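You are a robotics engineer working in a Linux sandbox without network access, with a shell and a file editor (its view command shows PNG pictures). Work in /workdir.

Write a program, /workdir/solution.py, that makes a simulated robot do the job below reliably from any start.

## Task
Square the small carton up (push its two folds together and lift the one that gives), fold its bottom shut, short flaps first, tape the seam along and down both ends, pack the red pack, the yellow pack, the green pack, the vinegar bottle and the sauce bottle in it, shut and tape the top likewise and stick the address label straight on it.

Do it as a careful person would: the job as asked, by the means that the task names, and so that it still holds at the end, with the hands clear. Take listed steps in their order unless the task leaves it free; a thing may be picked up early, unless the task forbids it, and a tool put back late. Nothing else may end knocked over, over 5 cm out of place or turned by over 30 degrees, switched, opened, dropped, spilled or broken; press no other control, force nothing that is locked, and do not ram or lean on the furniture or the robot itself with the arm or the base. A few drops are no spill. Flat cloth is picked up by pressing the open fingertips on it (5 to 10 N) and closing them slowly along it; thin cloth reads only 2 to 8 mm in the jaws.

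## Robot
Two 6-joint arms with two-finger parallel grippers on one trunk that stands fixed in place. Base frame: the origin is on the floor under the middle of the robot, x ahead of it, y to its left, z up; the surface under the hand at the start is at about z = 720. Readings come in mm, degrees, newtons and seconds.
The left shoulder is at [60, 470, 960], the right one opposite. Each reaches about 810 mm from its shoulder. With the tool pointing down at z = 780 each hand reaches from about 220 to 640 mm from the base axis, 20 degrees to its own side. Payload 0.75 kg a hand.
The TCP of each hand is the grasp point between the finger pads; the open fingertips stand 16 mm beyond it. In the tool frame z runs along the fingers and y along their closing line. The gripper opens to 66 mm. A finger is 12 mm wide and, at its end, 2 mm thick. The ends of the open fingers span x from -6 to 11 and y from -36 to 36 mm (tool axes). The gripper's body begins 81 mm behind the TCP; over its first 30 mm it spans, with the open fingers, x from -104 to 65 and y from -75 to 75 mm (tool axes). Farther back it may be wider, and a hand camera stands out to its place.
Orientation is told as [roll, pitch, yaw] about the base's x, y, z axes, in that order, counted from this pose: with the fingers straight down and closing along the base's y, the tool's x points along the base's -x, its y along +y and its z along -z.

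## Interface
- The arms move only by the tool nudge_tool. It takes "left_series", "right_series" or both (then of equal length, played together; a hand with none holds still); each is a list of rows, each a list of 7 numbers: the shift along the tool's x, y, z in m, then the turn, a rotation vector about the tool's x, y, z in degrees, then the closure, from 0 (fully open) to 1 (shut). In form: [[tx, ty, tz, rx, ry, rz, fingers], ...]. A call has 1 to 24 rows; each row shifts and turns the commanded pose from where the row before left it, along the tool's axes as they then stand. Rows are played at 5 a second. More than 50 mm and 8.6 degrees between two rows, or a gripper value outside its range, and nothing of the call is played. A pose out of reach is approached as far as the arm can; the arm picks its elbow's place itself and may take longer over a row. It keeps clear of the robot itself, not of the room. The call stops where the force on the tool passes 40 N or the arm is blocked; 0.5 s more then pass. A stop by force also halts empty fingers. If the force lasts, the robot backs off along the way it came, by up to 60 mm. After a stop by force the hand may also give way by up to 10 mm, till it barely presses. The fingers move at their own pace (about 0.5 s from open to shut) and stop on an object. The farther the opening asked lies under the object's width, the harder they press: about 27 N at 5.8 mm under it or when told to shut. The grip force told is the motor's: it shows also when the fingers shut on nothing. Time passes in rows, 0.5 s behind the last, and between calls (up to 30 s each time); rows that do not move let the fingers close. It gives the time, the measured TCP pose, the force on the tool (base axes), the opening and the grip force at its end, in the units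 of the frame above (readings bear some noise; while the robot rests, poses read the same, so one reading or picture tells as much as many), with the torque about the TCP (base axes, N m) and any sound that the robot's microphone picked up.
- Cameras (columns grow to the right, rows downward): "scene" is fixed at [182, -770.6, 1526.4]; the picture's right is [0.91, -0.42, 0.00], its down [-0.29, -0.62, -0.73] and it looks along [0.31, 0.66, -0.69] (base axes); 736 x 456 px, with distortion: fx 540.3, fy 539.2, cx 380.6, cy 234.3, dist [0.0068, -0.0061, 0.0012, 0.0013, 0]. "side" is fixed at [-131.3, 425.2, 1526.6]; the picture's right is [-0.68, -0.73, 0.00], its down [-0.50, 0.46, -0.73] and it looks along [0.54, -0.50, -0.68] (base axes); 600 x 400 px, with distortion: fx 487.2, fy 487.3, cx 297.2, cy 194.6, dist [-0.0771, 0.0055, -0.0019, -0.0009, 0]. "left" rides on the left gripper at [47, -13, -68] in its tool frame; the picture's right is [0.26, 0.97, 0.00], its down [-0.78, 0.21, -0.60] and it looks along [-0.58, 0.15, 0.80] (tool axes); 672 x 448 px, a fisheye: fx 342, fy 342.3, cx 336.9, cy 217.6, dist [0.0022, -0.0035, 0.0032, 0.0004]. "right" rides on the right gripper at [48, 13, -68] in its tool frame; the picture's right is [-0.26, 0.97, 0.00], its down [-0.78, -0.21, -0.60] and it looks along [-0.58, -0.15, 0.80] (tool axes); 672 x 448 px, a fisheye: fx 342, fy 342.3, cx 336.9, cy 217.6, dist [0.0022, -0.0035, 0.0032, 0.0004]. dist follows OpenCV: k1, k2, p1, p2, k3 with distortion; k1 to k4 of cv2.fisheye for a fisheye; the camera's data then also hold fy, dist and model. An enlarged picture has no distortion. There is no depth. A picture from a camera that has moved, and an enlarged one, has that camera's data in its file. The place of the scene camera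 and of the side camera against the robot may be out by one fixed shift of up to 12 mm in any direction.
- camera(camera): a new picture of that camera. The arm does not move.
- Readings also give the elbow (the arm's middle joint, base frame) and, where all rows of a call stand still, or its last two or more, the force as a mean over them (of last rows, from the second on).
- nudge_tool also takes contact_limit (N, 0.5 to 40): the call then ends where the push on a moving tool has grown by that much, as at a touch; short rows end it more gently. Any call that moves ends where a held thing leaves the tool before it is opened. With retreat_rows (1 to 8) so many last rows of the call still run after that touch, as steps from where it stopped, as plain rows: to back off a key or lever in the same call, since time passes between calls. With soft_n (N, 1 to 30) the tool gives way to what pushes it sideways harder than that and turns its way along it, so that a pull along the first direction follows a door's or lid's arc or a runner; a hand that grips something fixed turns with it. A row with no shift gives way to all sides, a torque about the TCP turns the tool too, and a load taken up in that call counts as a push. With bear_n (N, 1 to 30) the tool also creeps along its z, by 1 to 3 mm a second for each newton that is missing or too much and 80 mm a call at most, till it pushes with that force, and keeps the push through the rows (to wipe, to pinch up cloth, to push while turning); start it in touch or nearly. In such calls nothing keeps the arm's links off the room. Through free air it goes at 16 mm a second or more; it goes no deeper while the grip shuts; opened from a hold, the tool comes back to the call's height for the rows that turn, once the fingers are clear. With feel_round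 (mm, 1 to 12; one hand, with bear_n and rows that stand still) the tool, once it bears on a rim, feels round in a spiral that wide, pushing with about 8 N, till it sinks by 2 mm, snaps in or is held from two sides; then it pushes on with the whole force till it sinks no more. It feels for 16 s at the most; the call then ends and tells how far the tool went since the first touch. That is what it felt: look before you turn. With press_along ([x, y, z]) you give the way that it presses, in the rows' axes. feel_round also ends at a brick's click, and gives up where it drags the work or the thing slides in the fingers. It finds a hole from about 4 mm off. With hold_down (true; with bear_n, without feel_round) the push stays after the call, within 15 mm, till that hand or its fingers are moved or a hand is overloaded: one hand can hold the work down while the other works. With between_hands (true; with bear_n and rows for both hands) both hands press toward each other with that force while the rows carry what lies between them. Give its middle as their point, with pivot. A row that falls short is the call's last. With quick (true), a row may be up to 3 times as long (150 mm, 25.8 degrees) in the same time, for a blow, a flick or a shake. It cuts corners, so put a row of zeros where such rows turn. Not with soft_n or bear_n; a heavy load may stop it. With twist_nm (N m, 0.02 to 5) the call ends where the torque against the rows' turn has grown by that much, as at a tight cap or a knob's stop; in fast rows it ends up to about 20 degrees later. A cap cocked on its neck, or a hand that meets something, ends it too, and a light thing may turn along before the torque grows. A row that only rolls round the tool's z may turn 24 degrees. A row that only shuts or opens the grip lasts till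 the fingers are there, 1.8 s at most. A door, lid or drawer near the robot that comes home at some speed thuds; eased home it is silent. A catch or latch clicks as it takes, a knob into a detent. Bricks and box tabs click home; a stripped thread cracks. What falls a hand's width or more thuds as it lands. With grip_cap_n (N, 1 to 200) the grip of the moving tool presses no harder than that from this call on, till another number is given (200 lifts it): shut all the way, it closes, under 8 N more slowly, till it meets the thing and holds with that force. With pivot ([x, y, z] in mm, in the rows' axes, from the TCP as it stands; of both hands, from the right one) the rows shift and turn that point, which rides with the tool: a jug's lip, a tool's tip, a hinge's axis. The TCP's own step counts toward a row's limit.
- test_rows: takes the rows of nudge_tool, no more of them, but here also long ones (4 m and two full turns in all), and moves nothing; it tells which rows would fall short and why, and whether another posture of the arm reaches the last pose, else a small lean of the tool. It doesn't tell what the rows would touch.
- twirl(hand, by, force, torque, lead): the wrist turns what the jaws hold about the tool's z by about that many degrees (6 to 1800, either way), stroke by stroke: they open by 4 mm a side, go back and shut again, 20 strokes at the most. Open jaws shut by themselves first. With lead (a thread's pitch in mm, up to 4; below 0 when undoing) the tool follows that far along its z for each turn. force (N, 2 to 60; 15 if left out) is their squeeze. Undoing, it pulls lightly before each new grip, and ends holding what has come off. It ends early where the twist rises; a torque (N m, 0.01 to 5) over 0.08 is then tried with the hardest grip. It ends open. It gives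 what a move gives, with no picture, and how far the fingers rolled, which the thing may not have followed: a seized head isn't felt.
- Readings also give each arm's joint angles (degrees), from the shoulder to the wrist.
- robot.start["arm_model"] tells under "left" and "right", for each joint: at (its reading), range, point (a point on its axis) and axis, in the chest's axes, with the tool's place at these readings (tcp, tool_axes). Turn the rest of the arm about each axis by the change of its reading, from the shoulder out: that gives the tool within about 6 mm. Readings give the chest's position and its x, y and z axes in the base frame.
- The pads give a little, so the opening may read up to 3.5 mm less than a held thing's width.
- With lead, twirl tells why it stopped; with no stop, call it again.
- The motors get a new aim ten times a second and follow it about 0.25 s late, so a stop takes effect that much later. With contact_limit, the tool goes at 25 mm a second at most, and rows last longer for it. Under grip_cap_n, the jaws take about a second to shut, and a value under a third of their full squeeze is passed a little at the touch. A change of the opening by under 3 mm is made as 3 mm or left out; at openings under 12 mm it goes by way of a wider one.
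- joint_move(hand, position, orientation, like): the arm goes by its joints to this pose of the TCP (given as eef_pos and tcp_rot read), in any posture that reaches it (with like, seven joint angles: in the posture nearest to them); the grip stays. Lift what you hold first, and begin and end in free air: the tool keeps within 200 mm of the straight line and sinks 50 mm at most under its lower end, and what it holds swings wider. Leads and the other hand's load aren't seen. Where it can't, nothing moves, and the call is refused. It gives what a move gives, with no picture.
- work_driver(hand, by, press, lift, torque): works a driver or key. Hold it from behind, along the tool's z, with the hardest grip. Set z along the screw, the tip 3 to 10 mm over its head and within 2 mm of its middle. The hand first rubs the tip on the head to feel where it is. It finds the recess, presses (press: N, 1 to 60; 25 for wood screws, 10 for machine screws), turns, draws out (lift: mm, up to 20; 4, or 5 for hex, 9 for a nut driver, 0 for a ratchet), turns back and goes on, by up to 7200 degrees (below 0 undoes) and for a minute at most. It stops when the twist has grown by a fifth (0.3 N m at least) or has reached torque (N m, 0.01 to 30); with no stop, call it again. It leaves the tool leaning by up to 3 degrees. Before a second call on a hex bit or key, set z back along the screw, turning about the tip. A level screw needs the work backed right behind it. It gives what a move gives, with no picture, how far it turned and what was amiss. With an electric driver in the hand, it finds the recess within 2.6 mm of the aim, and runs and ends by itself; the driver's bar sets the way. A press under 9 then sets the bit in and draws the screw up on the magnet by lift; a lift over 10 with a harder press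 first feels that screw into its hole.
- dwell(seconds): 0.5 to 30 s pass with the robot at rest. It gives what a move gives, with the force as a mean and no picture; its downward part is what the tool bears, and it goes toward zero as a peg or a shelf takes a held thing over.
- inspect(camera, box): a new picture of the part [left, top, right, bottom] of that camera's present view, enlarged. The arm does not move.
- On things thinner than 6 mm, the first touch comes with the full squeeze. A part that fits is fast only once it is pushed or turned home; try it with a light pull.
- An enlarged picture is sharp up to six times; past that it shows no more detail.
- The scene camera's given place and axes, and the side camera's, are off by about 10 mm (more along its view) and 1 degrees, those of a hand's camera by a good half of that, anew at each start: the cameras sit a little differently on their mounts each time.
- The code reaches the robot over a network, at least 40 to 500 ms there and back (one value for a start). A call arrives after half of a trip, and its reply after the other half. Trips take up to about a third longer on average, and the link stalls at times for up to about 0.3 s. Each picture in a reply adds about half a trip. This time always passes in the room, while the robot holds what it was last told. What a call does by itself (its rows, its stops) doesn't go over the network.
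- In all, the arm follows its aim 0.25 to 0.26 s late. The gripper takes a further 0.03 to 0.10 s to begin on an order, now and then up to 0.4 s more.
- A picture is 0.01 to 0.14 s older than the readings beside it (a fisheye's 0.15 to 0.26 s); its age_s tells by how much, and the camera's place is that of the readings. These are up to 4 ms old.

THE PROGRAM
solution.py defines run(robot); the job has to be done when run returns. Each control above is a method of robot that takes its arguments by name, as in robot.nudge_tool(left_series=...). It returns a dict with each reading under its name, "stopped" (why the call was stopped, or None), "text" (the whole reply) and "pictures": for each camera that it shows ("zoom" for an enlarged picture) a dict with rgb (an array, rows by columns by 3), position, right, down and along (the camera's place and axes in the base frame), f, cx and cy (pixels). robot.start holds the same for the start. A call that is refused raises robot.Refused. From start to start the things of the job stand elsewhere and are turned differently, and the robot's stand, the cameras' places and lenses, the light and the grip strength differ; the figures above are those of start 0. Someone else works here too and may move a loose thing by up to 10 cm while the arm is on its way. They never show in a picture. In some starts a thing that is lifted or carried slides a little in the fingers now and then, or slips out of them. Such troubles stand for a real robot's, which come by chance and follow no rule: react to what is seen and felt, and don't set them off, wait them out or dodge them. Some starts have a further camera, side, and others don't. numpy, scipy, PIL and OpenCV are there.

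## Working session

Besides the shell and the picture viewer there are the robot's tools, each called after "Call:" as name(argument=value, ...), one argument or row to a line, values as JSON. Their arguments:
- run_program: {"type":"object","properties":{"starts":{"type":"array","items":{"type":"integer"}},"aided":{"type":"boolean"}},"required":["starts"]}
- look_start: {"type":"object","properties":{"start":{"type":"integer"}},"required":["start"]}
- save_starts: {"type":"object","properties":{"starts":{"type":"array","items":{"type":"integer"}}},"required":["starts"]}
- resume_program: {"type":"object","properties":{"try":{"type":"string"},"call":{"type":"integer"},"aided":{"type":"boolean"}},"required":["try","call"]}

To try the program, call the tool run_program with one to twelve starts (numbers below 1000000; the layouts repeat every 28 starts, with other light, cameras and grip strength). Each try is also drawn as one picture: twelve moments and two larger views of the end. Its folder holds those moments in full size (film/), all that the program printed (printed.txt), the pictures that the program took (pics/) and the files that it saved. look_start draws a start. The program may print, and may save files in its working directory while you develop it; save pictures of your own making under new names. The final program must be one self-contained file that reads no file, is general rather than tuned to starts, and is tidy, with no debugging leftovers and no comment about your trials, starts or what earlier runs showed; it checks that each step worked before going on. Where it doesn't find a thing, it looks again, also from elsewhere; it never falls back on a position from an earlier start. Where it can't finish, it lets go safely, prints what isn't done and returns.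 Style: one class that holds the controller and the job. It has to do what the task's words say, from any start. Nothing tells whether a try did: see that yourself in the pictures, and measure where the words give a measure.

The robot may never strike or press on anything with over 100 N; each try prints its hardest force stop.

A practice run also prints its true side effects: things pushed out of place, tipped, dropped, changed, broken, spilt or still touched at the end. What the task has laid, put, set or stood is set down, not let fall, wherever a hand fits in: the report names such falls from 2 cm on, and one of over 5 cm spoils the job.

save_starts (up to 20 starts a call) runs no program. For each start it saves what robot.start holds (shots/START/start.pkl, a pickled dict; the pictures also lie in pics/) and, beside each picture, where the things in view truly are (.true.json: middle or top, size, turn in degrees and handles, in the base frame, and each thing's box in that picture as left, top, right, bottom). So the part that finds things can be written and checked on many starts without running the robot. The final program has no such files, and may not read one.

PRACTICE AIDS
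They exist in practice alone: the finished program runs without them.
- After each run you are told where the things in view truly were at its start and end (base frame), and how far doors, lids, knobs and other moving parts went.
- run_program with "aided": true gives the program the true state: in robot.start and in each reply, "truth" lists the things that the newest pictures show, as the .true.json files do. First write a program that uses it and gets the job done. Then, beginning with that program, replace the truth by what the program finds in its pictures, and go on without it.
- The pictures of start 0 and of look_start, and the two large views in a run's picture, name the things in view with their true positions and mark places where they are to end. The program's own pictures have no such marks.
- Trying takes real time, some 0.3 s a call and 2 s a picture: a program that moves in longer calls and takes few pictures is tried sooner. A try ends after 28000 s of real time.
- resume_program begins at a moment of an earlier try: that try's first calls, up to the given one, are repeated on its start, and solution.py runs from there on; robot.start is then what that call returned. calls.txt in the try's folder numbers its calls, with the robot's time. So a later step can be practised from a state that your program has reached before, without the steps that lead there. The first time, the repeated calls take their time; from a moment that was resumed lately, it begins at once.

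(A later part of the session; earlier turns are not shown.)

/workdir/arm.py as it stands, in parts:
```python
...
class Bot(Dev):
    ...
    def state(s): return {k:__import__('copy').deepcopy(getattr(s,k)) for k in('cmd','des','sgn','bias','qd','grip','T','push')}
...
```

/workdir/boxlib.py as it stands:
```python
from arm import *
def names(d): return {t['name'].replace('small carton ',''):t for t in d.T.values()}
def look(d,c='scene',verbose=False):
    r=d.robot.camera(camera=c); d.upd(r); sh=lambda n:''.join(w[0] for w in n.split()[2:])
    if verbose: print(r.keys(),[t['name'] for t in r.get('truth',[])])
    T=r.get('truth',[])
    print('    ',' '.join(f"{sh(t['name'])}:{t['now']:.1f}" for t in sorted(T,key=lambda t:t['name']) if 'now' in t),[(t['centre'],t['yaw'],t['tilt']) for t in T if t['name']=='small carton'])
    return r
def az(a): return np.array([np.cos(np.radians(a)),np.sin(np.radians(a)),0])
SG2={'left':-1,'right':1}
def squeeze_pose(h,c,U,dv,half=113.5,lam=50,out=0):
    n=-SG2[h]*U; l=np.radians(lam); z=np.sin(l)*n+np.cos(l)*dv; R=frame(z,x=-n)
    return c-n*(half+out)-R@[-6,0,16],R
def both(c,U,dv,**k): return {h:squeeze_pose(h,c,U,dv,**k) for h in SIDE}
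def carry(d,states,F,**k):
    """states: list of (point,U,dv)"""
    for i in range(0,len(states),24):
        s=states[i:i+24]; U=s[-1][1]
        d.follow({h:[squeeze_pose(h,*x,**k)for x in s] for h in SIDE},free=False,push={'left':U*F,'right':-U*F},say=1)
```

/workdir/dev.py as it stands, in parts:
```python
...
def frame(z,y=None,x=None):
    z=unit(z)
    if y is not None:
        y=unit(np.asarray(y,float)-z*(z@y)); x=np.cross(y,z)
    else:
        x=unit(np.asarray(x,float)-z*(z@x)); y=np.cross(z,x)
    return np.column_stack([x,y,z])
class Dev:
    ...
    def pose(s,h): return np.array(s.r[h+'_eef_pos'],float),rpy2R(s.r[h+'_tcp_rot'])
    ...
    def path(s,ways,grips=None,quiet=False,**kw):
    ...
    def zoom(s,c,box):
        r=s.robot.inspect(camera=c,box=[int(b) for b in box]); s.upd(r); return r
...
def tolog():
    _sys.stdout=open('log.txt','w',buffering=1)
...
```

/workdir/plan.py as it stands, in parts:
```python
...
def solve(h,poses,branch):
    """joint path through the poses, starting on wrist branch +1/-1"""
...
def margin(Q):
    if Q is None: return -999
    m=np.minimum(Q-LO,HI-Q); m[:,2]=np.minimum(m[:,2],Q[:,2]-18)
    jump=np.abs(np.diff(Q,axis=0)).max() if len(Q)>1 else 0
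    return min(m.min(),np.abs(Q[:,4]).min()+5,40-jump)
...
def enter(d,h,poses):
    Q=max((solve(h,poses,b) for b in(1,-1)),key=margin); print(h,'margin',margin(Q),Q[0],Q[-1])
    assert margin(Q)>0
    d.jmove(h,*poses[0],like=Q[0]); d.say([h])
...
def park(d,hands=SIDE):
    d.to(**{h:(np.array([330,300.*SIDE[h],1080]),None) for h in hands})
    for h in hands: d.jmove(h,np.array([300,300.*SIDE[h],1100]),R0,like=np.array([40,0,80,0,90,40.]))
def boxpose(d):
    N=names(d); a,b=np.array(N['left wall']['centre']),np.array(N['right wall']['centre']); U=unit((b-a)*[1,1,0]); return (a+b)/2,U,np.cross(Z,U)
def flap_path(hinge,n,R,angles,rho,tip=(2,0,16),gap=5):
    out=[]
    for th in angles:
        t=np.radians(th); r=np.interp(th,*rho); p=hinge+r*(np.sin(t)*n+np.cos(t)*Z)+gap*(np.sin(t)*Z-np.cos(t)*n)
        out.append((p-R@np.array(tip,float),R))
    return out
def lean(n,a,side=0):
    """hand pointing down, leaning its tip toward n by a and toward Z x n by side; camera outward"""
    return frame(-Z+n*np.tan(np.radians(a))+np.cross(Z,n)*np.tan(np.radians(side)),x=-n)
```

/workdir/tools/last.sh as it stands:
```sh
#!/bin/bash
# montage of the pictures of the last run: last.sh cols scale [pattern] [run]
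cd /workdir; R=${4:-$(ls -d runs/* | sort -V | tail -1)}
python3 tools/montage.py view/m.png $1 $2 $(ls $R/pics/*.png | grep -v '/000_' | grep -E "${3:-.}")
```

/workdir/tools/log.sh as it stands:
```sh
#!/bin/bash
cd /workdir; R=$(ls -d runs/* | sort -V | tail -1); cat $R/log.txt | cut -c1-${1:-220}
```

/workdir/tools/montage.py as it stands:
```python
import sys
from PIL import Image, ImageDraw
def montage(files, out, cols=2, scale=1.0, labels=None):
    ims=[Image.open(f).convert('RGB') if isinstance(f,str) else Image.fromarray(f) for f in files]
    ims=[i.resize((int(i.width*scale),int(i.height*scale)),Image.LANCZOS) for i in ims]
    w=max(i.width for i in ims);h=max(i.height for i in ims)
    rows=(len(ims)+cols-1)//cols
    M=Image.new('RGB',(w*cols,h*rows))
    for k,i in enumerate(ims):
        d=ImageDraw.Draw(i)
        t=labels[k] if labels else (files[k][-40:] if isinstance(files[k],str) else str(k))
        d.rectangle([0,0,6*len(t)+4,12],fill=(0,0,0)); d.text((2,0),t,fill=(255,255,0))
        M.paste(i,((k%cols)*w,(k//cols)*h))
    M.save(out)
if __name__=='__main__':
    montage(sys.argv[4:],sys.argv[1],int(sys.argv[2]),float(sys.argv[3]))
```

```bash
cd /workdir; tools/log.sh 220 | tail -28; grep -c . runs/038*/calls.txt; grep -n joint runs/038*/calls.txt
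```

```text
     btf:0.0 bw:87.2 lbf:-0.0 ltf:-0.0 lw:92.8 rbf:-0.0 rtf:-0.0 rw:92.8 [([305.0, -44.0, 890.0], -86.0, 89)]
t137 l p[381.   98.7 868.9] e[14.9  7.3  6.4] er[-1.1 -0.7  2.6] F[-4.6 21.7  7. ] w66.0 g2 q[ 26  43  99 -93 -79 111]
t137 r p[ 408.  -163.9  875.1] e[ 2.1  1.8 10.1] er[ 1.  -0.4  0. ] F[  1.  -13.5   9.5] w0.0 g24 q[ 22  23 117 -93 -50  24]
t138 l p[372.6  94.  865.4] e[6.5 2.6 2.9] er[-0.5 -0.6  1. ] F[-2.4  1.7  2.7] w65.7 g0 q[ 27  43  99 -93 -79 112]
t138 r p[ 408.8 -168.4  866. ] e[ 2.9 -2.7  1. ] er[ 0.2 -0.1 -0.4] F[ 1.  -0.5  2.2] w0.0 g24 q[ 22  24 118 -93 -50  23]
     btf:0.5 bw:86.6 lbf:-0.0 ltf:-0.0 lw:93.4 rbf:-0.0 rtf:-0.0 rw:93.4 [([305.0, -50.0, 864.0], -85.0, 90)]
t141 l p[358.8 125.6 931.4] e[-1.3 -0.2 -1.1] er[ 0.1  0.2 -0. ] F[ 4.2 -2.3 -2.7] w65.3 g0 q[ 24  31 106 -98 -82 118]
t141 r p[ 416.4 -202.3  936.5] e[ 4.4 -2.1  1.5] er[-0.1 -0.3 -0.1] F[ 0.2  0.9 -2. ] w0.0 g24 q[  16   14  116 -106  -56   37]
     bbf:0.0 bw:86.7 lbf:-0.0 ltf:-0.0 lw:93.3 rbf:-0.0 rtf:-0.0 rw:93.3 [([305.0, -50.0, 864.0], -85.0, 90)]
LIMIT left [  -1.6    4.   113.  -112.2 -106.3  130.7]
     bbf:0.0 fbf:0.9 lbf:-0.0 lw:93.3 rbf:-0.0 rtf:-0.0 rw:93.3 [([305.0, -50.0, 864.0], -85.0, 90)]
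     bbf:0.0 fbf:0.9 lbf:-0.0 lw:93.3 rbf:-0.0 rtf:-0.0 rw:93.3 [([305.0, -50.0, 864.0], -85.0, 90)]
[380.5 -38.5 864. ] [ 0.1 -1.   0. ]
left margin 31.609696861300755 [ 41.3   7.2  88.1  22.5  63.8 -49.6] [ 46.7  22.6  92.5  26.5  43.5 -53.8]
t154 l p[ 363.5  112.5 1052. ] e[-3.   2.8  2.3] er[ 0.1 -0.2  0. ] F[-3.4  4.5 -0.6] w65.3 g0 q[ 41   6  89  22  64 -49]
right margin 32.01314766057948 [ 28.1   6.1  89.4  28.7  73.9 -72.8] [ 35.9  18.5  99.1  33.5  51.2 -78.3]
t156 r p[ 391.9 -187.2 1054. ] e[-2.6 -0.5  4.3] er[ 0.1 -0.3  0.2] F[-2.2 -0.9  0.2] w0.0 g24 q[ 28   5  90  29  74 -73]
-8 t158  l [-9.8  0.  26.7] e[ 0.7  0.1 -0.2] F[-3.2 -3.4 -2.1] -0.0 r [ 8.8 -0.  28.2] e[-1.7 -0.1  1.2] F[ 1.8 -3.  -0.1] -0.0 | 93.3 -85.0 90 0.9 0.0
0 t160  l [-0.3 -0.2 29. ] e[ 1.  -0.2  1. ] F[-3.7 -3.3 -1.6] -0.0 r [-0.4 -0.4 28.6] e[-1.7 -0.4  0.6] F[ 1.1 -2.9 -0.1] 0.0 | 93.3 -85.0 90 0.9 0.0
8 t161  l [ 3.5  1.6 28.4] e[-2.1  2.2  1.6] F[-5.4 -3.  -1.7] 4.9 r [-2.7  4.9 28.3] e[1.  4.1 1.5] F[ 3.  -3.3 -1.2] 4.6 | 91.9 -85.0 90 0.9 0.0
16 t163  l [ 6.   3.4 24.9] e[-5.2  4.7  0.5] F[-6.5 -3.1 -0.2] 10.3 r [-3.2  7.7 25.5] e[5.1 6.3 1.1] F[ 4.2 -4.  -0.7] 8.9 | 91.3 -85.0 90 0.9 0.0
24 t164  l [ 8.4  7.7 22.6] e[-8.   8.6  0.7] F[-7.8 -2.8  1.3] 16.4 r [-4.1  9.4 24.3] e[8.3 8.1 2.5] F[ 6.1 -3.8  0. ] 14.0 | 90.6 -85.0 90 0.9 0.0
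32 t165  l [12.   8.1 21.9] e[-6.   8.4  1.5] F[-7.9 -2.9  0.6] 26.8 r [-5.6 11.2 20.7] e[10.3 10.2  2.4] F[ 7.3 -3.8  0.9] 20.0 | 90.0 -85.0 90 0.9 0.0
40 t167  l [14.6  7.4 20.5] e[-5.   8.3  2.5] F[-6.  -2.7  1.7] 35.7 r [-7.3 11.7 20.1] e[ 8.1 10.4  4.2] F[ 6.  -2.7  1.9] 30.6 | 90.0 -85.0 90 0.9 0.0
50 t168  l [17.6  7.6 17.5] e[-4.   8.1  3.4] F[-7.1 -2.7  2.1] 46.5 r [-10.3  11.9  19.7] e[ 6.2 10.2  6.7] F[3.8 0.9 4.4] 42.4 | 89.8 -85.0 90 0.9 0.0
60 t169  l [19.7  7.6 15.9] e[-1.7  4.6  4.7] F[-5.5 -1.6  2.9] 56.5 r [-12.1  11.8  17.4] e[3.6 7.7 5.2] F[1.5 2.9 5.8] 57.9 | 89.2 -85.0 90 0.9 0.0
75 t171  l [21.8  7.8 13.6] e[0.4 3.4 4.5] F[-0.5  0.3  5.6] 76.0 r [-14.3  12.5  16.8] e[2.  5.8 4.8] F[1.3 2.1 6.5] 81.0 | 89.2 -86.0 90 0.9 0.0
90 t172  l [22.1  7.7 12.4] e[0.7 3.1 6.8] F[-0.8  2.   5.2] 92.6 r [-15.1  12.3  16.3] e[2.1 5.6 3.9] F[3.  1.2 6.8] 103.3 | 89.2 -86.0 90 0.9 0.0
108
1:1 0.9 s joint_move
2:2 1.7 s joint_move
65:65 117.0 s joint_move
66:66 120.6 s joint_move
80:80 147.7 s joint_move
81:81 151.9 s joint_move
84:84 154.1 s joint_move
85:85 156.3 s joint_move
```

```bash
cd /workdir
cat > solution.py <<'EOF'
import sys,os; sys.path.insert(0,'/workdir')
from plan import *
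def run(robot):
    tolog(); d=Bot(robot); look(d); look(d,'side')
    c,U,W=boxpose(d); print(c,U)
    R={'left':lean(U,28,0),'right':lean(-U,28,0)}
    def P(angles): return {h:flap_path(c+U*110*SG2[h]+Z*64,-U*SG2[h],R[h],angles,([0,90,135],[66,50,45]),tip=(11,0,16),gap=3.3) for h in SIDE}
    def rep():
        d.upd(robot.camera(camera='side')); N=names(d); s=''
        for h in SIDE:
            p,R=d.pose(h); e=p+R@[-6,0,16]-N[h+' bottom flap']['centre']; f=np.array(d.r[h+'_force']); e2=p-d.des[h][0]
            s+=f" {h[0]} {np.array([e@U,e@W,e[2]])} e{np.array([e2@U,e2@W,e2[2]])} F{np.array([f@U,f@W,f[2]])} {N[h+' bottom flap']['now']}"
        print(f"t{d.r['t']:.0f}",s,'|',N['left wall']['now'],N['small carton']['yaw'],N['small carton']['tilt'],N['front bottom flap']['now'],N['back bottom flap']['now'])
    for a in (110,120,130,140,148):
        d.to(**{h:v[0] for h,v in P([a]).items()},n=3,free=False); print(a,end=' '); rep()
    d.r=robot.dwell(seconds=8); rep(); d.cam('scene')
    for a in (130,110,90,70):
        d.to(**{h:v[0] for h,v in P([a]).items()},n=3,free=False); print(a,end=' '); rep()
    d.by(left=Z*70-U*60,right=Z*70+U*60); rep(); d.r=robot.dwell(seconds=20); rep(); d.zoom('side',[150,50,330,170]); park(d)
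    pickle.dump((d.state(),),open('/workdir/st039.pkl','wb'))
EOF
```

```text
(no output)
```

Call:
resume_program(
  try="038_start13",
  call=108,
  aided=true,
)

```text
start 13: the program ran to its end; ended at 223 s after 31 calls; force stops 0; side effects: none; picture: runs/039_start13/film.png
truly, at the start (base frame, mm): small carton middle [396.0, 50.0, 722.0], turned -91.0 degrees; red pack middle [400.0, 326.0, 782.0], turned 91.0 degrees; small carton inside top [334.0, 52.0, 798.0], turned -91.0 degrees; yellow pack middle [325.0, 320.0, 782.0], turned 94.0 degrees; green pack middle [250.0, 314.0, 782.0], turned 97.0 degrees; vinegar bottle middle [363.0, 418.0, 772.0], turned 94.0 degrees; sauce bottle middle [273.0, 411.0, 772.0], turned 94.0 degrees; address label middle [442.0, -327.0, 795.0], turned -86.0 degrees; small carton front bottom flap middle [289.0, 53.0, 722.0], turned to 0.0 degrees (shut 90.0, open 0.0); small carton left bottom flap middle [294.0, 88.0, 728.0], turned to 0.0 degrees (shut 90.0, open 0.0); small carton back bottom flap middle [286.0, -97.0, 731.0], turned to 0.0 degrees (shut 90.0, open 0.0); small carton left wall middle [396.0, 85.0, 728.0], turned to 2.0 degrees (shut 90.0, open 0.0); small carton back wall middle [392.0, -100.0, 731.0], turned to 178.0 degrees (shut 90.0, open 0.0); small carton right bottom flap middle [289.0, -132.0, 724.0], turned to -0.0 degrees (shut 90.0, open 0.0); sampler tray middle [322.0, 360.0, 727.0], turned 94.0 degrees; small carton right wall middle [391.0, -135.0, 724.0], turned to 2.0 degrees (shut 90.0, open 0.0)
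truly, at the end (base frame, mm): small carton middle [327.0, -37.0, 864.0], turned -87.0 degrees; red pack middle [400.0, 326.0, 782.0], turned 91.0 degrees; small carton inside top [404.0, -32.0, 926.0], turned -87.0 degrees; yellow pack middle [325.0, 320.0, 782.0], turned 94.0 degrees; green pack middle [250.0, 314.0, 782.0], turned 97.0 degrees; vinegar bottle middle [363.0, 418.0, 772.0], turned 94.0 degrees; sauce bottle middle [273.0, 411.0, 772.0], turned 94.0 degrees; address label middle [442.0, -327.0, 795.0], turned -86.0 degrees; small carton right bottom flap middle [409.0, -110.0, 941.0], turned to 70.3 degrees (shut 90.0, open 0.0); small carton front bottom flap middle [326.0, -37.0, 970.0], turned to -1.4 degrees (shut 90.0, open 0.0); small carton right wall middle [410.0, -146.0, 864.0], turned to 88.2 degrees (shut 90.0, open 0.0); small carton left bottom flap middle [398.0, 41.0, 942.0], turned to 68.7 degrees (shut 90.0, open 0.0); small carton left wall middle [398.0, 77.0, 864.0], turned to 88.2 degrees (shut 90.0, open 0.0); small carton back bottom flap middle [481.0, -33.0, 970.0], turned to -1.1 degrees (shut 90.0, open 0.0); label feeder middle [468.0, -325.0, 757.0], turned -86.0 degrees; sampler tray middle [322.0, 360.0, 727.0], turned 94.0 degrees
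truly, parts that move: small carton front bottom flap turns from 90 (shut) to 0 (open) degrees: 0 at the start, -2.6 to 0.9 on the way, -1.4 at the end; small carton left bottom flap turns from 90 (shut) to 0 (open) degrees: 0 at the start, 0 to 115 on the way, 68.7 at the end; small carton back bottom flap turns from 90 (shut) to 0 (open) degrees: 0 at the start, -4.5 to 7.3 on the way, -1.1 at the end; small carton left wall turns from 90 (shut) to 0 (open) degrees: 2 at the start, 2 to 94.4 on the way, 88.2 at the end; small carton back wall turns from 90 (shut) to 0 (open) degrees: 178 at the start, 85.6 to 178 on the way, 91.8 at the end; small carton right bottom flap turns from 90 (shut) to 0 (open) degrees: -0 at the start, -0 to 117.6 on the way, 70.3 at the end; small carton right wall turns from 90 (shut) to 0 (open) degrees: 2 at the start, 2 to 94.4 on the way, 88.2 at the end; small carton back top flap turns from 90 (shut) to 0 (open) degrees: 0 at the start, 0 to 1.2 on the way, 0.5 at the end
```

```bash
cd /workdir; tools/log.sh 220 | tail -28; tail -1 runs/039*/calls.txt; tools/last.sh 3 .8 'scene|zoom'
```

```text
     bbf:0.0 bw:90.5 fbf:0.9 lbf:93.0 lw:89.5 rbf:103.1 rtf:-0.0 rw:89.5 [([298.0, -42.0, 864.0], -86.0, 90)]
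     bbf:0.0 bw:90.5 fbf:0.9 lbf:93.2 lw:89.5 rbf:103.1 rtf:-0.0 rw:89.5 [([298.0, -42.0, 864.0], -86.0, 90)]
[374.5 -37.5 864. ] [ 0.1 -1.   0. ]
110 t174  l [22.4  8.6 10.2] e[-3.4  9.6 11.2] F[-12.2  -4.6  11.6] 96.9 r [-19.   12.7  13.6] e[ 8.  13.3  6.6] F[3.7 4.3 8.6] 108.9 | 89.7 -86.0 90 0.9 0.2
120 t175  l [21.7  8.2 10.5] e[-1.1 10.2 12.6] F[-3.4  1.4 13. ] 105.3 r [-20.   12.1  13.4] e[ 3.2 13.8 13.5] F[ 3.8  3.2 15.9] 109.2 | 89.7 -86.0 90 0.9 0.8
130 t176  l [20.9  6.8 12.1] e[ 1.9  8.  17.4] F[ 5.7  5.5 11.2] 109.7 r [-19.5  11.1  14.5] e[-1.3 11.8 18.8] F[ 3.5 -0.3 18.6] 111.7 | 89.7 -86.0 90 0.9 2.4
140 t178  l [20.1  2.8 12.4] e[ 6.6  4.1 22.2] F[ 5.2  4.  12. ] 111.9 r [-19.3   6.9  15.1] e[-5.5  8.7 22.9] F[ 0.6  2.2 20.1] 114.7 | 89.7 -86.0 90 -0.4 5.3
148 t179  l [20.   1.2 13.6] e[10.2  2.8 25.2] F[ 9.6  6.5 14.6] 114.4 r [-19.1   4.9  15.9] e[-10.    6.7  26.7] F[ 0.5 -0.4 20.9] 116.4 | 89.7 -86.0 90 -2.1 6.9
t188  l [19.7  0.3 13.5] e[ 9.8  1.8 25.1] F[ 7.7  4.5 13. ] 115.0 r [-19.6   4.5  16.5] e[-9.6  6.3 26.3] F[ 1.2 -0.7 19.4] 117.6 | 89.7 -86.0 90 -2.6 7.3
130 t189  l [20.4  0.4 11.7] e[ 1.8  6.6 17.1] F[-11.3  -5.7  13.1] 110.0 r [-19.7   6.7  14.7] e[-0.2 12.3 17.1] F[ 5.2  0.1 13. ] 114.6 | 89.7 -86.0 90 -1.5 5.9
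110 t191  l [20.5  2.1  9.9] e[-5.9  9.3  5. ] F[-12.   -3.9   7.4] 106.0 r [-17.9   5.9  14.1] e[ 8.4 11.7  7.1] F[ 6.6 -1.4  1.5] 108.3 | 90.0 -87.0 90 -1.5 4.0
90 t192  l [20.7  2.  11.1] e[-9.4  8.1 -3.1] F[-8.6  0.2 -2.5] 101.1 r [-17.7   6.   15.2] e[11.4 11.9 -0.1] F[ 8.3 -0.2 -2.7] 101.8 | 89.2 -86.0 87 -1.5 -0.4
70 t194  l [20.6  0.5 16.1] e[-8.6  8.7 -6.1] F[-6.2 -0.3 -3.7] 93.5 r [-16.    3.6  19.2] e[10.4 10.7 -2.1] F[ 7.   0.7 -3.6] 92.8 | 89.0 -87.0 82 -1.4 -4.5
t195  l [-24.  -32.7  80.9] e[ 5.1 -3.8 -4.4] F[5.4 4.  0.8] 68.7 r [ 25.4 -33.2  85.1] e[-5.7 -3.5 -1.4] F[-0.9 -0.9 -2.6] 70.3 | 88.2 -87.0 90 -1.4 -1.1
t216  l [-26.4 -34.3  81.8] e[ 2.7 -5.3 -3.5] F[ 0.8  1.6 -0.9] 68.7 r [ 25.1 -32.4  90.5] e[-5.9 -2.8  4. ] F[-0.7  0.6 -1.4] 70.3 | 88.2 -87.0 90 -1.4 -1.1
139 222.8 s joint_move
```

View /workdir/view/m.png

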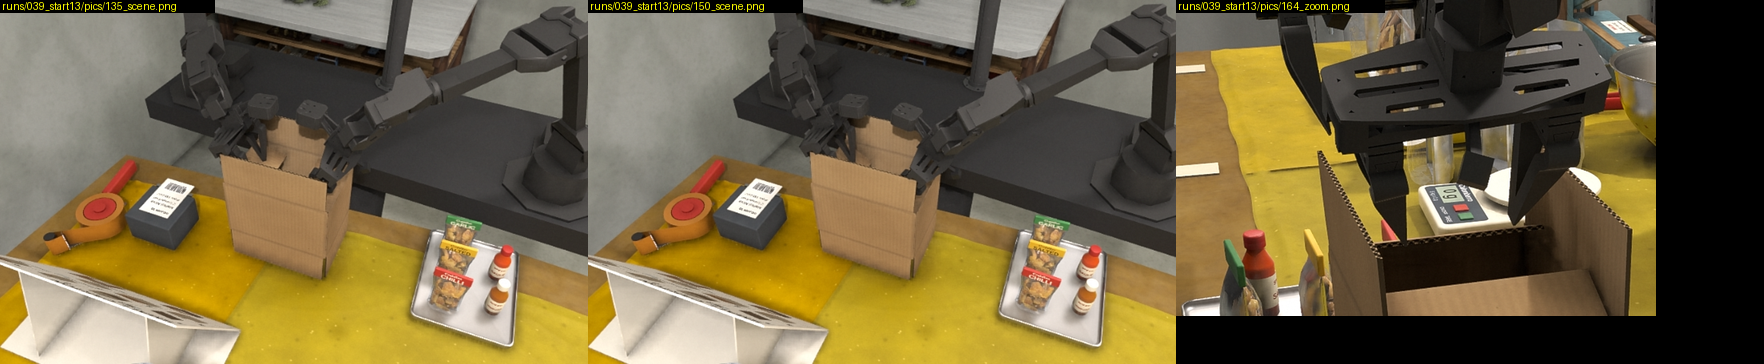

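```bash
cd /workdir
cat > solution.py <<'EOF'
import sys,os; sys.path.insert(0,'/workdir')
from plan import *
def run(robot):
    tolog(); d=Bot(robot,pickle.load(open('/workdir/st039.pkl','rb'))[0]); look(d); look(d,'side')
    c,U,W=boxpose(d); print(c,U)
    n={'left':W,'right':-W}
    R={h:frame(n[h]*.42-U*SG2[h]*.75-Z*.5,x=-Z) for h in SIDE}
    def P(angles): return {h:flap_path(c-n[h]*75+Z*68,n[h],R[h],angles,([0,90,135],[62,52,45]),tip=(2,0,16),gap=[10,10][0]) for h in SIDE}
    def rep():
        d.upd(robot.camera(camera='side')); N=names(d); s=''
        for h in SIDE:
            p,R=d.pose(h); f=np.array(d.r[h+'_force']); e2=p-d.des[h][0]
            s+=f" {h[0]} e{np.array([e2@U,e2@W,e2[2]])} F{np.array([f@U,f@W,f[2]])} short {N[h+' bottom flap']['now']}"
        print(f"t{d.r['t']:.0f}",s,'|',N['left wall']['now'],N['small carton']['yaw'],N['small carton']['tilt'],N['front bottom flap']['now'],N['back bottom flap']['now'])
    A=P(np.arange(-12,100,6.5))
    for h in SIDE: enter(d,h,[(A[h][0][0]+Z*60+U*SG2[h]*40,R[h])]+A[h])
    d.to(**{h:A[h][0] for h in SIDE},grips={'left':1,'right':1})
    for a in (0,10,20,30,40,50,60,70,80,90,97,104):
        d.to(**{h:v[0] for h,v in P([a]).items()},n=3,free=False); print(a,end=' '); rep()
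        if a in(30,104): d.cam('scene')
    d.r=robot.dwell(seconds=8); rep()
    for a in (80,60,40,25):
        d.to(**{h:v[0] for h,v in P([a]).items()},n=3,free=False); print(a,end=' '); rep()
    d.by(left=Z*70-U*60,right=Z*70+U*60); rep(); d.zoom('side',[150,50,330,170]); park(d)
    pickle.dump((d.state(),),open('/workdir/st040.pkl','wb'))
EOF
```

```text
(no output)
```

Call:
resume_program(
  try="039_start13",
  call=139,
  aided=true,
)

```text
start 13: the program crashed; ended at 223 s after 2 calls; force stops 0; side effects: none; picture: runs/040_start13/film.png
truly, at the start (base frame, mm): small carton middle [396.0, 50.0, 722.0], turned -91.0 degrees; red pack middle [400.0, 326.0, 782.0], turned 91.0 degrees; small carton inside top [334.0, 52.0, 798.0], turned -91.0 degrees; yellow pack middle [325.0, 320.0, 782.0], turned 94.0 degrees; green pack middle [250.0, 314.0, 782.0], turned 97.0 degrees; vinegar bottle middle [363.0, 418.0, 772.0], turned 94.0 degrees; sauce bottle middle [273.0, 411.0, 772.0], turned 94.0 degrees; address label middle [442.0, -327.0, 795.0], turned -86.0 degrees; small carton front bottom flap middle [289.0, 53.0, 722.0], turned to 0.0 degrees (shut 90.0, open 0.0); small carton left bottom flap middle [294.0, 88.0, 728.0], turned to 0.0 degrees (shut 90.0, open 0.0); small carton back bottom flap middle [286.0, -97.0, 731.0], turned to 0.0 degrees (shut 90.0, open 0.0); small carton left wall middle [396.0, 85.0, 728.0], turned to 2.0 degrees (shut 90.0, open 0.0); small carton back wall middle [392.0, -100.0, 731.0], turned to 178.0 degrees (shut 90.0, open 0.0); small carton right bottom flap middle [289.0, -132.0, 724.0], turned to -0.0 degrees (shut 90.0, open 0.0); sampler tray middle [322.0, 360.0,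 727.0], turned 94.0 degrees; small carton right wall middle [391.0, -135.0, 724.0], turned to 2.0 degrees (shut 90.0, open 0.0)
truly, at the end (base frame, mm): small carton middle [327.0, -37.0, 864.0], turned -87.0 degrees; red pack middle [400.0, 326.0, 782.0], turned 91.0 degrees; small carton inside top [404.0, -32.0, 926.0], turned -87.0 degrees; yellow pack middle [325.0, 320.0, 782.0], turned 94.0 degrees; green pack middle [250.0, 314.0, 782.0], turned 97.0 degrees; vinegar bottle middle [363.0, 418.0, 772.0], turned 94.0 degrees; sauce bottle middle [273.0, 411.0, 772.0], turned 94.0 degrees; address label middle [442.0, -327.0, 795.0], turned -86.0 degrees; small carton right bottom flap middle [409.0, -110.0, 941.0], turned to 70.3 degrees (shut 90.0, open 0.0); small carton front bottom flap middle [326.0, -37.0, 970.0], turned to -1.4 degrees (shut 90.0, open 0.0); small carton right wall middle [410.0, -146.0, 864.0], turned to 88.2 degrees (shut 90.0, open 0.0); small carton left bottom flap middle [398.0, 41.0, 942.0], turned to 68.7 degrees (shut 90.0, open 0.0); small carton left wall middle [398.0, 77.0, 864.0], turned to 88.2 degrees (shut 90.0, open 0.0); small carton back bottom flap middle [481.0, -33.0, 970.0], turned to -1.1 degrees (shut 90.0, open 0.0); label feeder middle [468.0, -325.0, 757.0], turned -86.0 degrees; sampler tray middle [322.0, 360.0, 727.0], turned 94.0 degrees
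truly, parts that move: small carton front bottom flap turns from 90 (shut) to 0 (open) degrees: 0 at the start, -2.6 to 0.9 on the way, -1.4 at the end; small carton left bottom flap turns from 90 (shut) to 0 (open) degrees: 0 at the start, 0 to 115 on the way, 68.7 at the end; small carton back bottom flap turns from 90 (shut) to 0 (open) degrees: 0 at the start, -4.5 to 7.3 on the way, -1.1 at the end; small carton left wall turns from 90 (shut) to 0 (open) degrees: 2 at the start, 2 to 90 on the way, 88.2 at the end; small carton back wall turns from 90 (shut) to 0 (open) degrees: 178 at the start, 90 to 178 on the way, 91.8 at the end; small carton right bottom flap turns from 90 (shut) to 0 (open) degrees: -0 at the start, -0 to 117.6 on the way, 70.3 at the end; small carton right wall turns from 90 (shut) to 0 (open) degrees: 2 at the start, 2 to 90 on the way, 88.2 at the end; small carton right top flap turns from 90 (shut) to 0 (open) degrees: -0 at the start, -0 to -0 on the way, -0 at the end
Traceback (most recent call last):
  File "solution.py", line 16, in run
    for h in SIDE: enter(d,h,[(A[h][0][0]+Z*60+U*SG2[h]*40,R[h])]+A[h])
                   ~~~~~^^^^^^^^^^^^^^^^^^^^^^^^^^^^^^^^^^^^^^^^^^^^^^^
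  File "/workdir/plan.py", line 33, in enter
    assert margin(Q)>0
           ^^^^^^^^^^^
AssertionError
```

```bash
cd /workdir; tools/log.sh 220 | tail -28; tail -1 runs/040*/calls.txt; tools/last.sh 4 .7 'scene|zoom'
```

```text
     bbf:-1.1 fbf:-1.4 lbf:68.7 lw:88.2 rbf:70.3 rw:88.2 [([327.0, -37.0, 864.0], -87.0, 90)]
     bbf:-1.1 fbf:-1.4 lbf:68.7 lw:88.2 rbf:70.3 rw:88.2 [([327.0, -37.0, 864.0], -87.0, 90)]
[404.  -34.5 864. ] [ 0.1 -1.   0. ]
left margin -13.315511367097542 [  65.1    0.4  108.8  149.8  -12.9 -146.6] [ 57.6  21.9 102.9  -0.7  -4.7   0.6]
141 223.1 s camera
```

View /workdir/view/m.png

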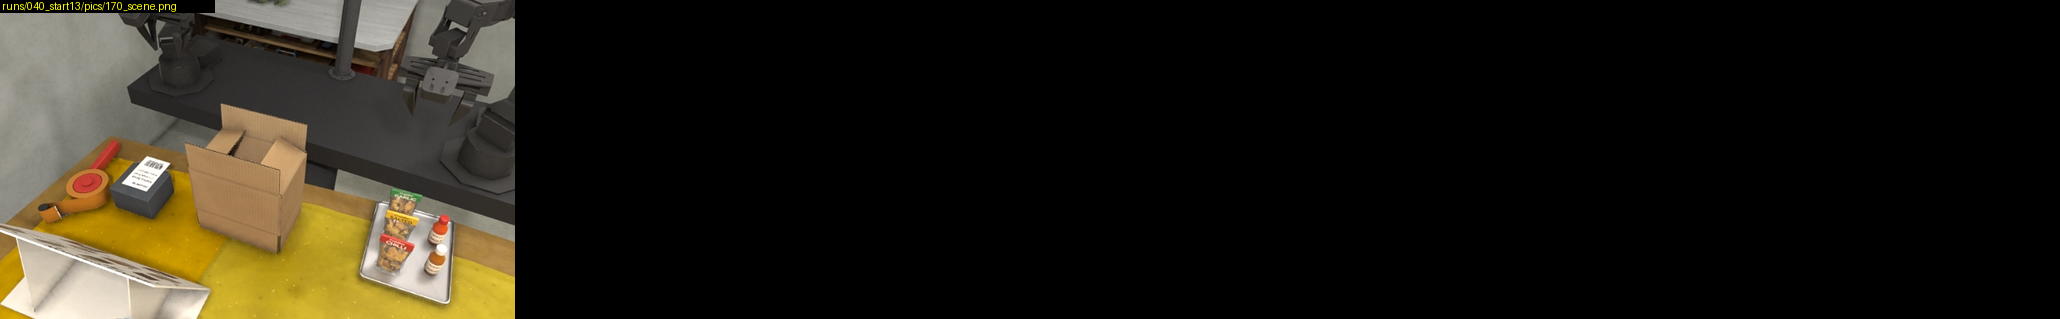

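```bash
cd /workdir; sed -i 's/R={h:frame(n\[h\]\*.42-U\*SG2\[h\]\*.75-Z\*.5,x=-Z) for h in SIDE}/R={"left":frame(W*.42+U*.48-Z*.75,x=-Z),"right":frame(-W*.38-U*.78-Z*.48,x=-Z)}/' solution.py; python3 - <<'EOF'
import sys; sys.path.insert(0,'/workdir')
from plan import *
c=np.array([404,-34.5,864]);U=az(-87);W=np.cross(Z,U);n={'left':W,'right':-W}
R={"left":frame(W*.42+U*.48-Z*.75,x=-Z),"right":frame(-W*.38-U*.78-Z*.48,x=-Z)}
for h in SIDE:
    A=flap_path(c-n[h]*75+Z*68,n[h],R[h],np.arange(-12,100,6.5),([0,90,135],[62,52,45]),gap=10)
    P=[(A[0][0]+Z*60+U*SG2[h]*40,R[h])]+A
    print([margin(solve(h,P,b)) for b in (1,-1)])
EOF
```

```text
[np.float64(30.73048581797557), np.float64(12.624098223591375)]
[-999, -999]
```

```bash
cd /workdir; ls; wc -l *.py tools/*; cat solution.py
```

```text
__pycache__
arm.py
boxlib.py
dev.py
gunlib.py
kin.py
pics
plan.py
runs
shots
solution.py
st.pkl
st026.pkl
st030.pkl
st032.pkl
st036.pkl
st038.pkl
st039.pkl
start0
tools
view
   74 arm.py
   19 boxlib.py
  115 dev.py
   21 gunlib.py
   31 kin.py
   62 plan.py
   25 solution.py
   38 tools/exp026.py
    4 tools/last.sh
   11 tools/layout.py
    2 tools/lg.sh
    2 tools/log.sh
   16 tools/montage.py
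   17 tools/ortho.py
   14 tools/plot.py
  451 total
import sys,os; sys.path.insert(0,'/workdir')
from plan import *
def run(robot):
    tolog(); d=Bot(robot,pickle.load(open('/workdir/st039.pkl','rb'))[0]); look(d); look(d,'side')
    c,U,W=boxpose(d); print(c,U)
    n={'left':W,'right':-W}
    R={"left":frame(W*.42+U*.48-Z*.75,x=-Z),"right":frame(-W*.38-U*.78-Z*.48,x=-Z)}
    def P(angles): return {h:flap_path(c-n[h]*75+Z*68,n[h],R[h],angles,([0,90,135],[62,52,45]),tip=(2,0,16),gap=[10,10][0]) for h in SIDE}
    def rep():
        d.upd(robot.camera(camera='side')); N=names(d); s=''
        for h in SIDE:
            p,R=d.pose(h); f=np.array(d.r[h+'_force']); e2=p-d.des[h][0]
            s+=f" {h[0]} e{np.array([e2@U,e2@W,e2[2]])} F{np.array([f@U,f@W,f[2]])} short {N[h+' bottom flap']['now']}"
        print(f"t{d.r['t']:.0f}",s,'|',N['left wall']['now'],N['small carton']['yaw'],N['small carton']['tilt'],N['front bottom flap']['now'],N['back bottom flap']['now'])
    A=P(np.arange(-12,100,6.5))
    for h in SIDE: enter(d,h,[(A[h][0][0]+Z*60+U*SG2[h]*40,R[h])]+A[h])
    d.to(**{h:A[h][0] for h in SIDE},grips={'left':1,'right':1})
    for a in (0,10,20,30,40,50,60,70,80,90,97,104):
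        d.to(**{h:v[0] for h,v in P([a]).items()},n=3,free=False); print(a,end=' '); rep()
        if a in(30,104): d.cam('scene')
    d.r=robot.dwell(seconds=8); rep()
    for a in (80,60,40,25):
        d.to(**{h:v[0] for h,v in P([a]).items()},n=3,free=False); print(a,end=' '); rep()
    d.by(left=Z*70-U*60,right=Z*70+U*60); rep(); d.zoom('side',[150,50,330,170]); park(d)
    pickle.dump((d.state(),),open('/workdir/st040.pkl','wb'))
```

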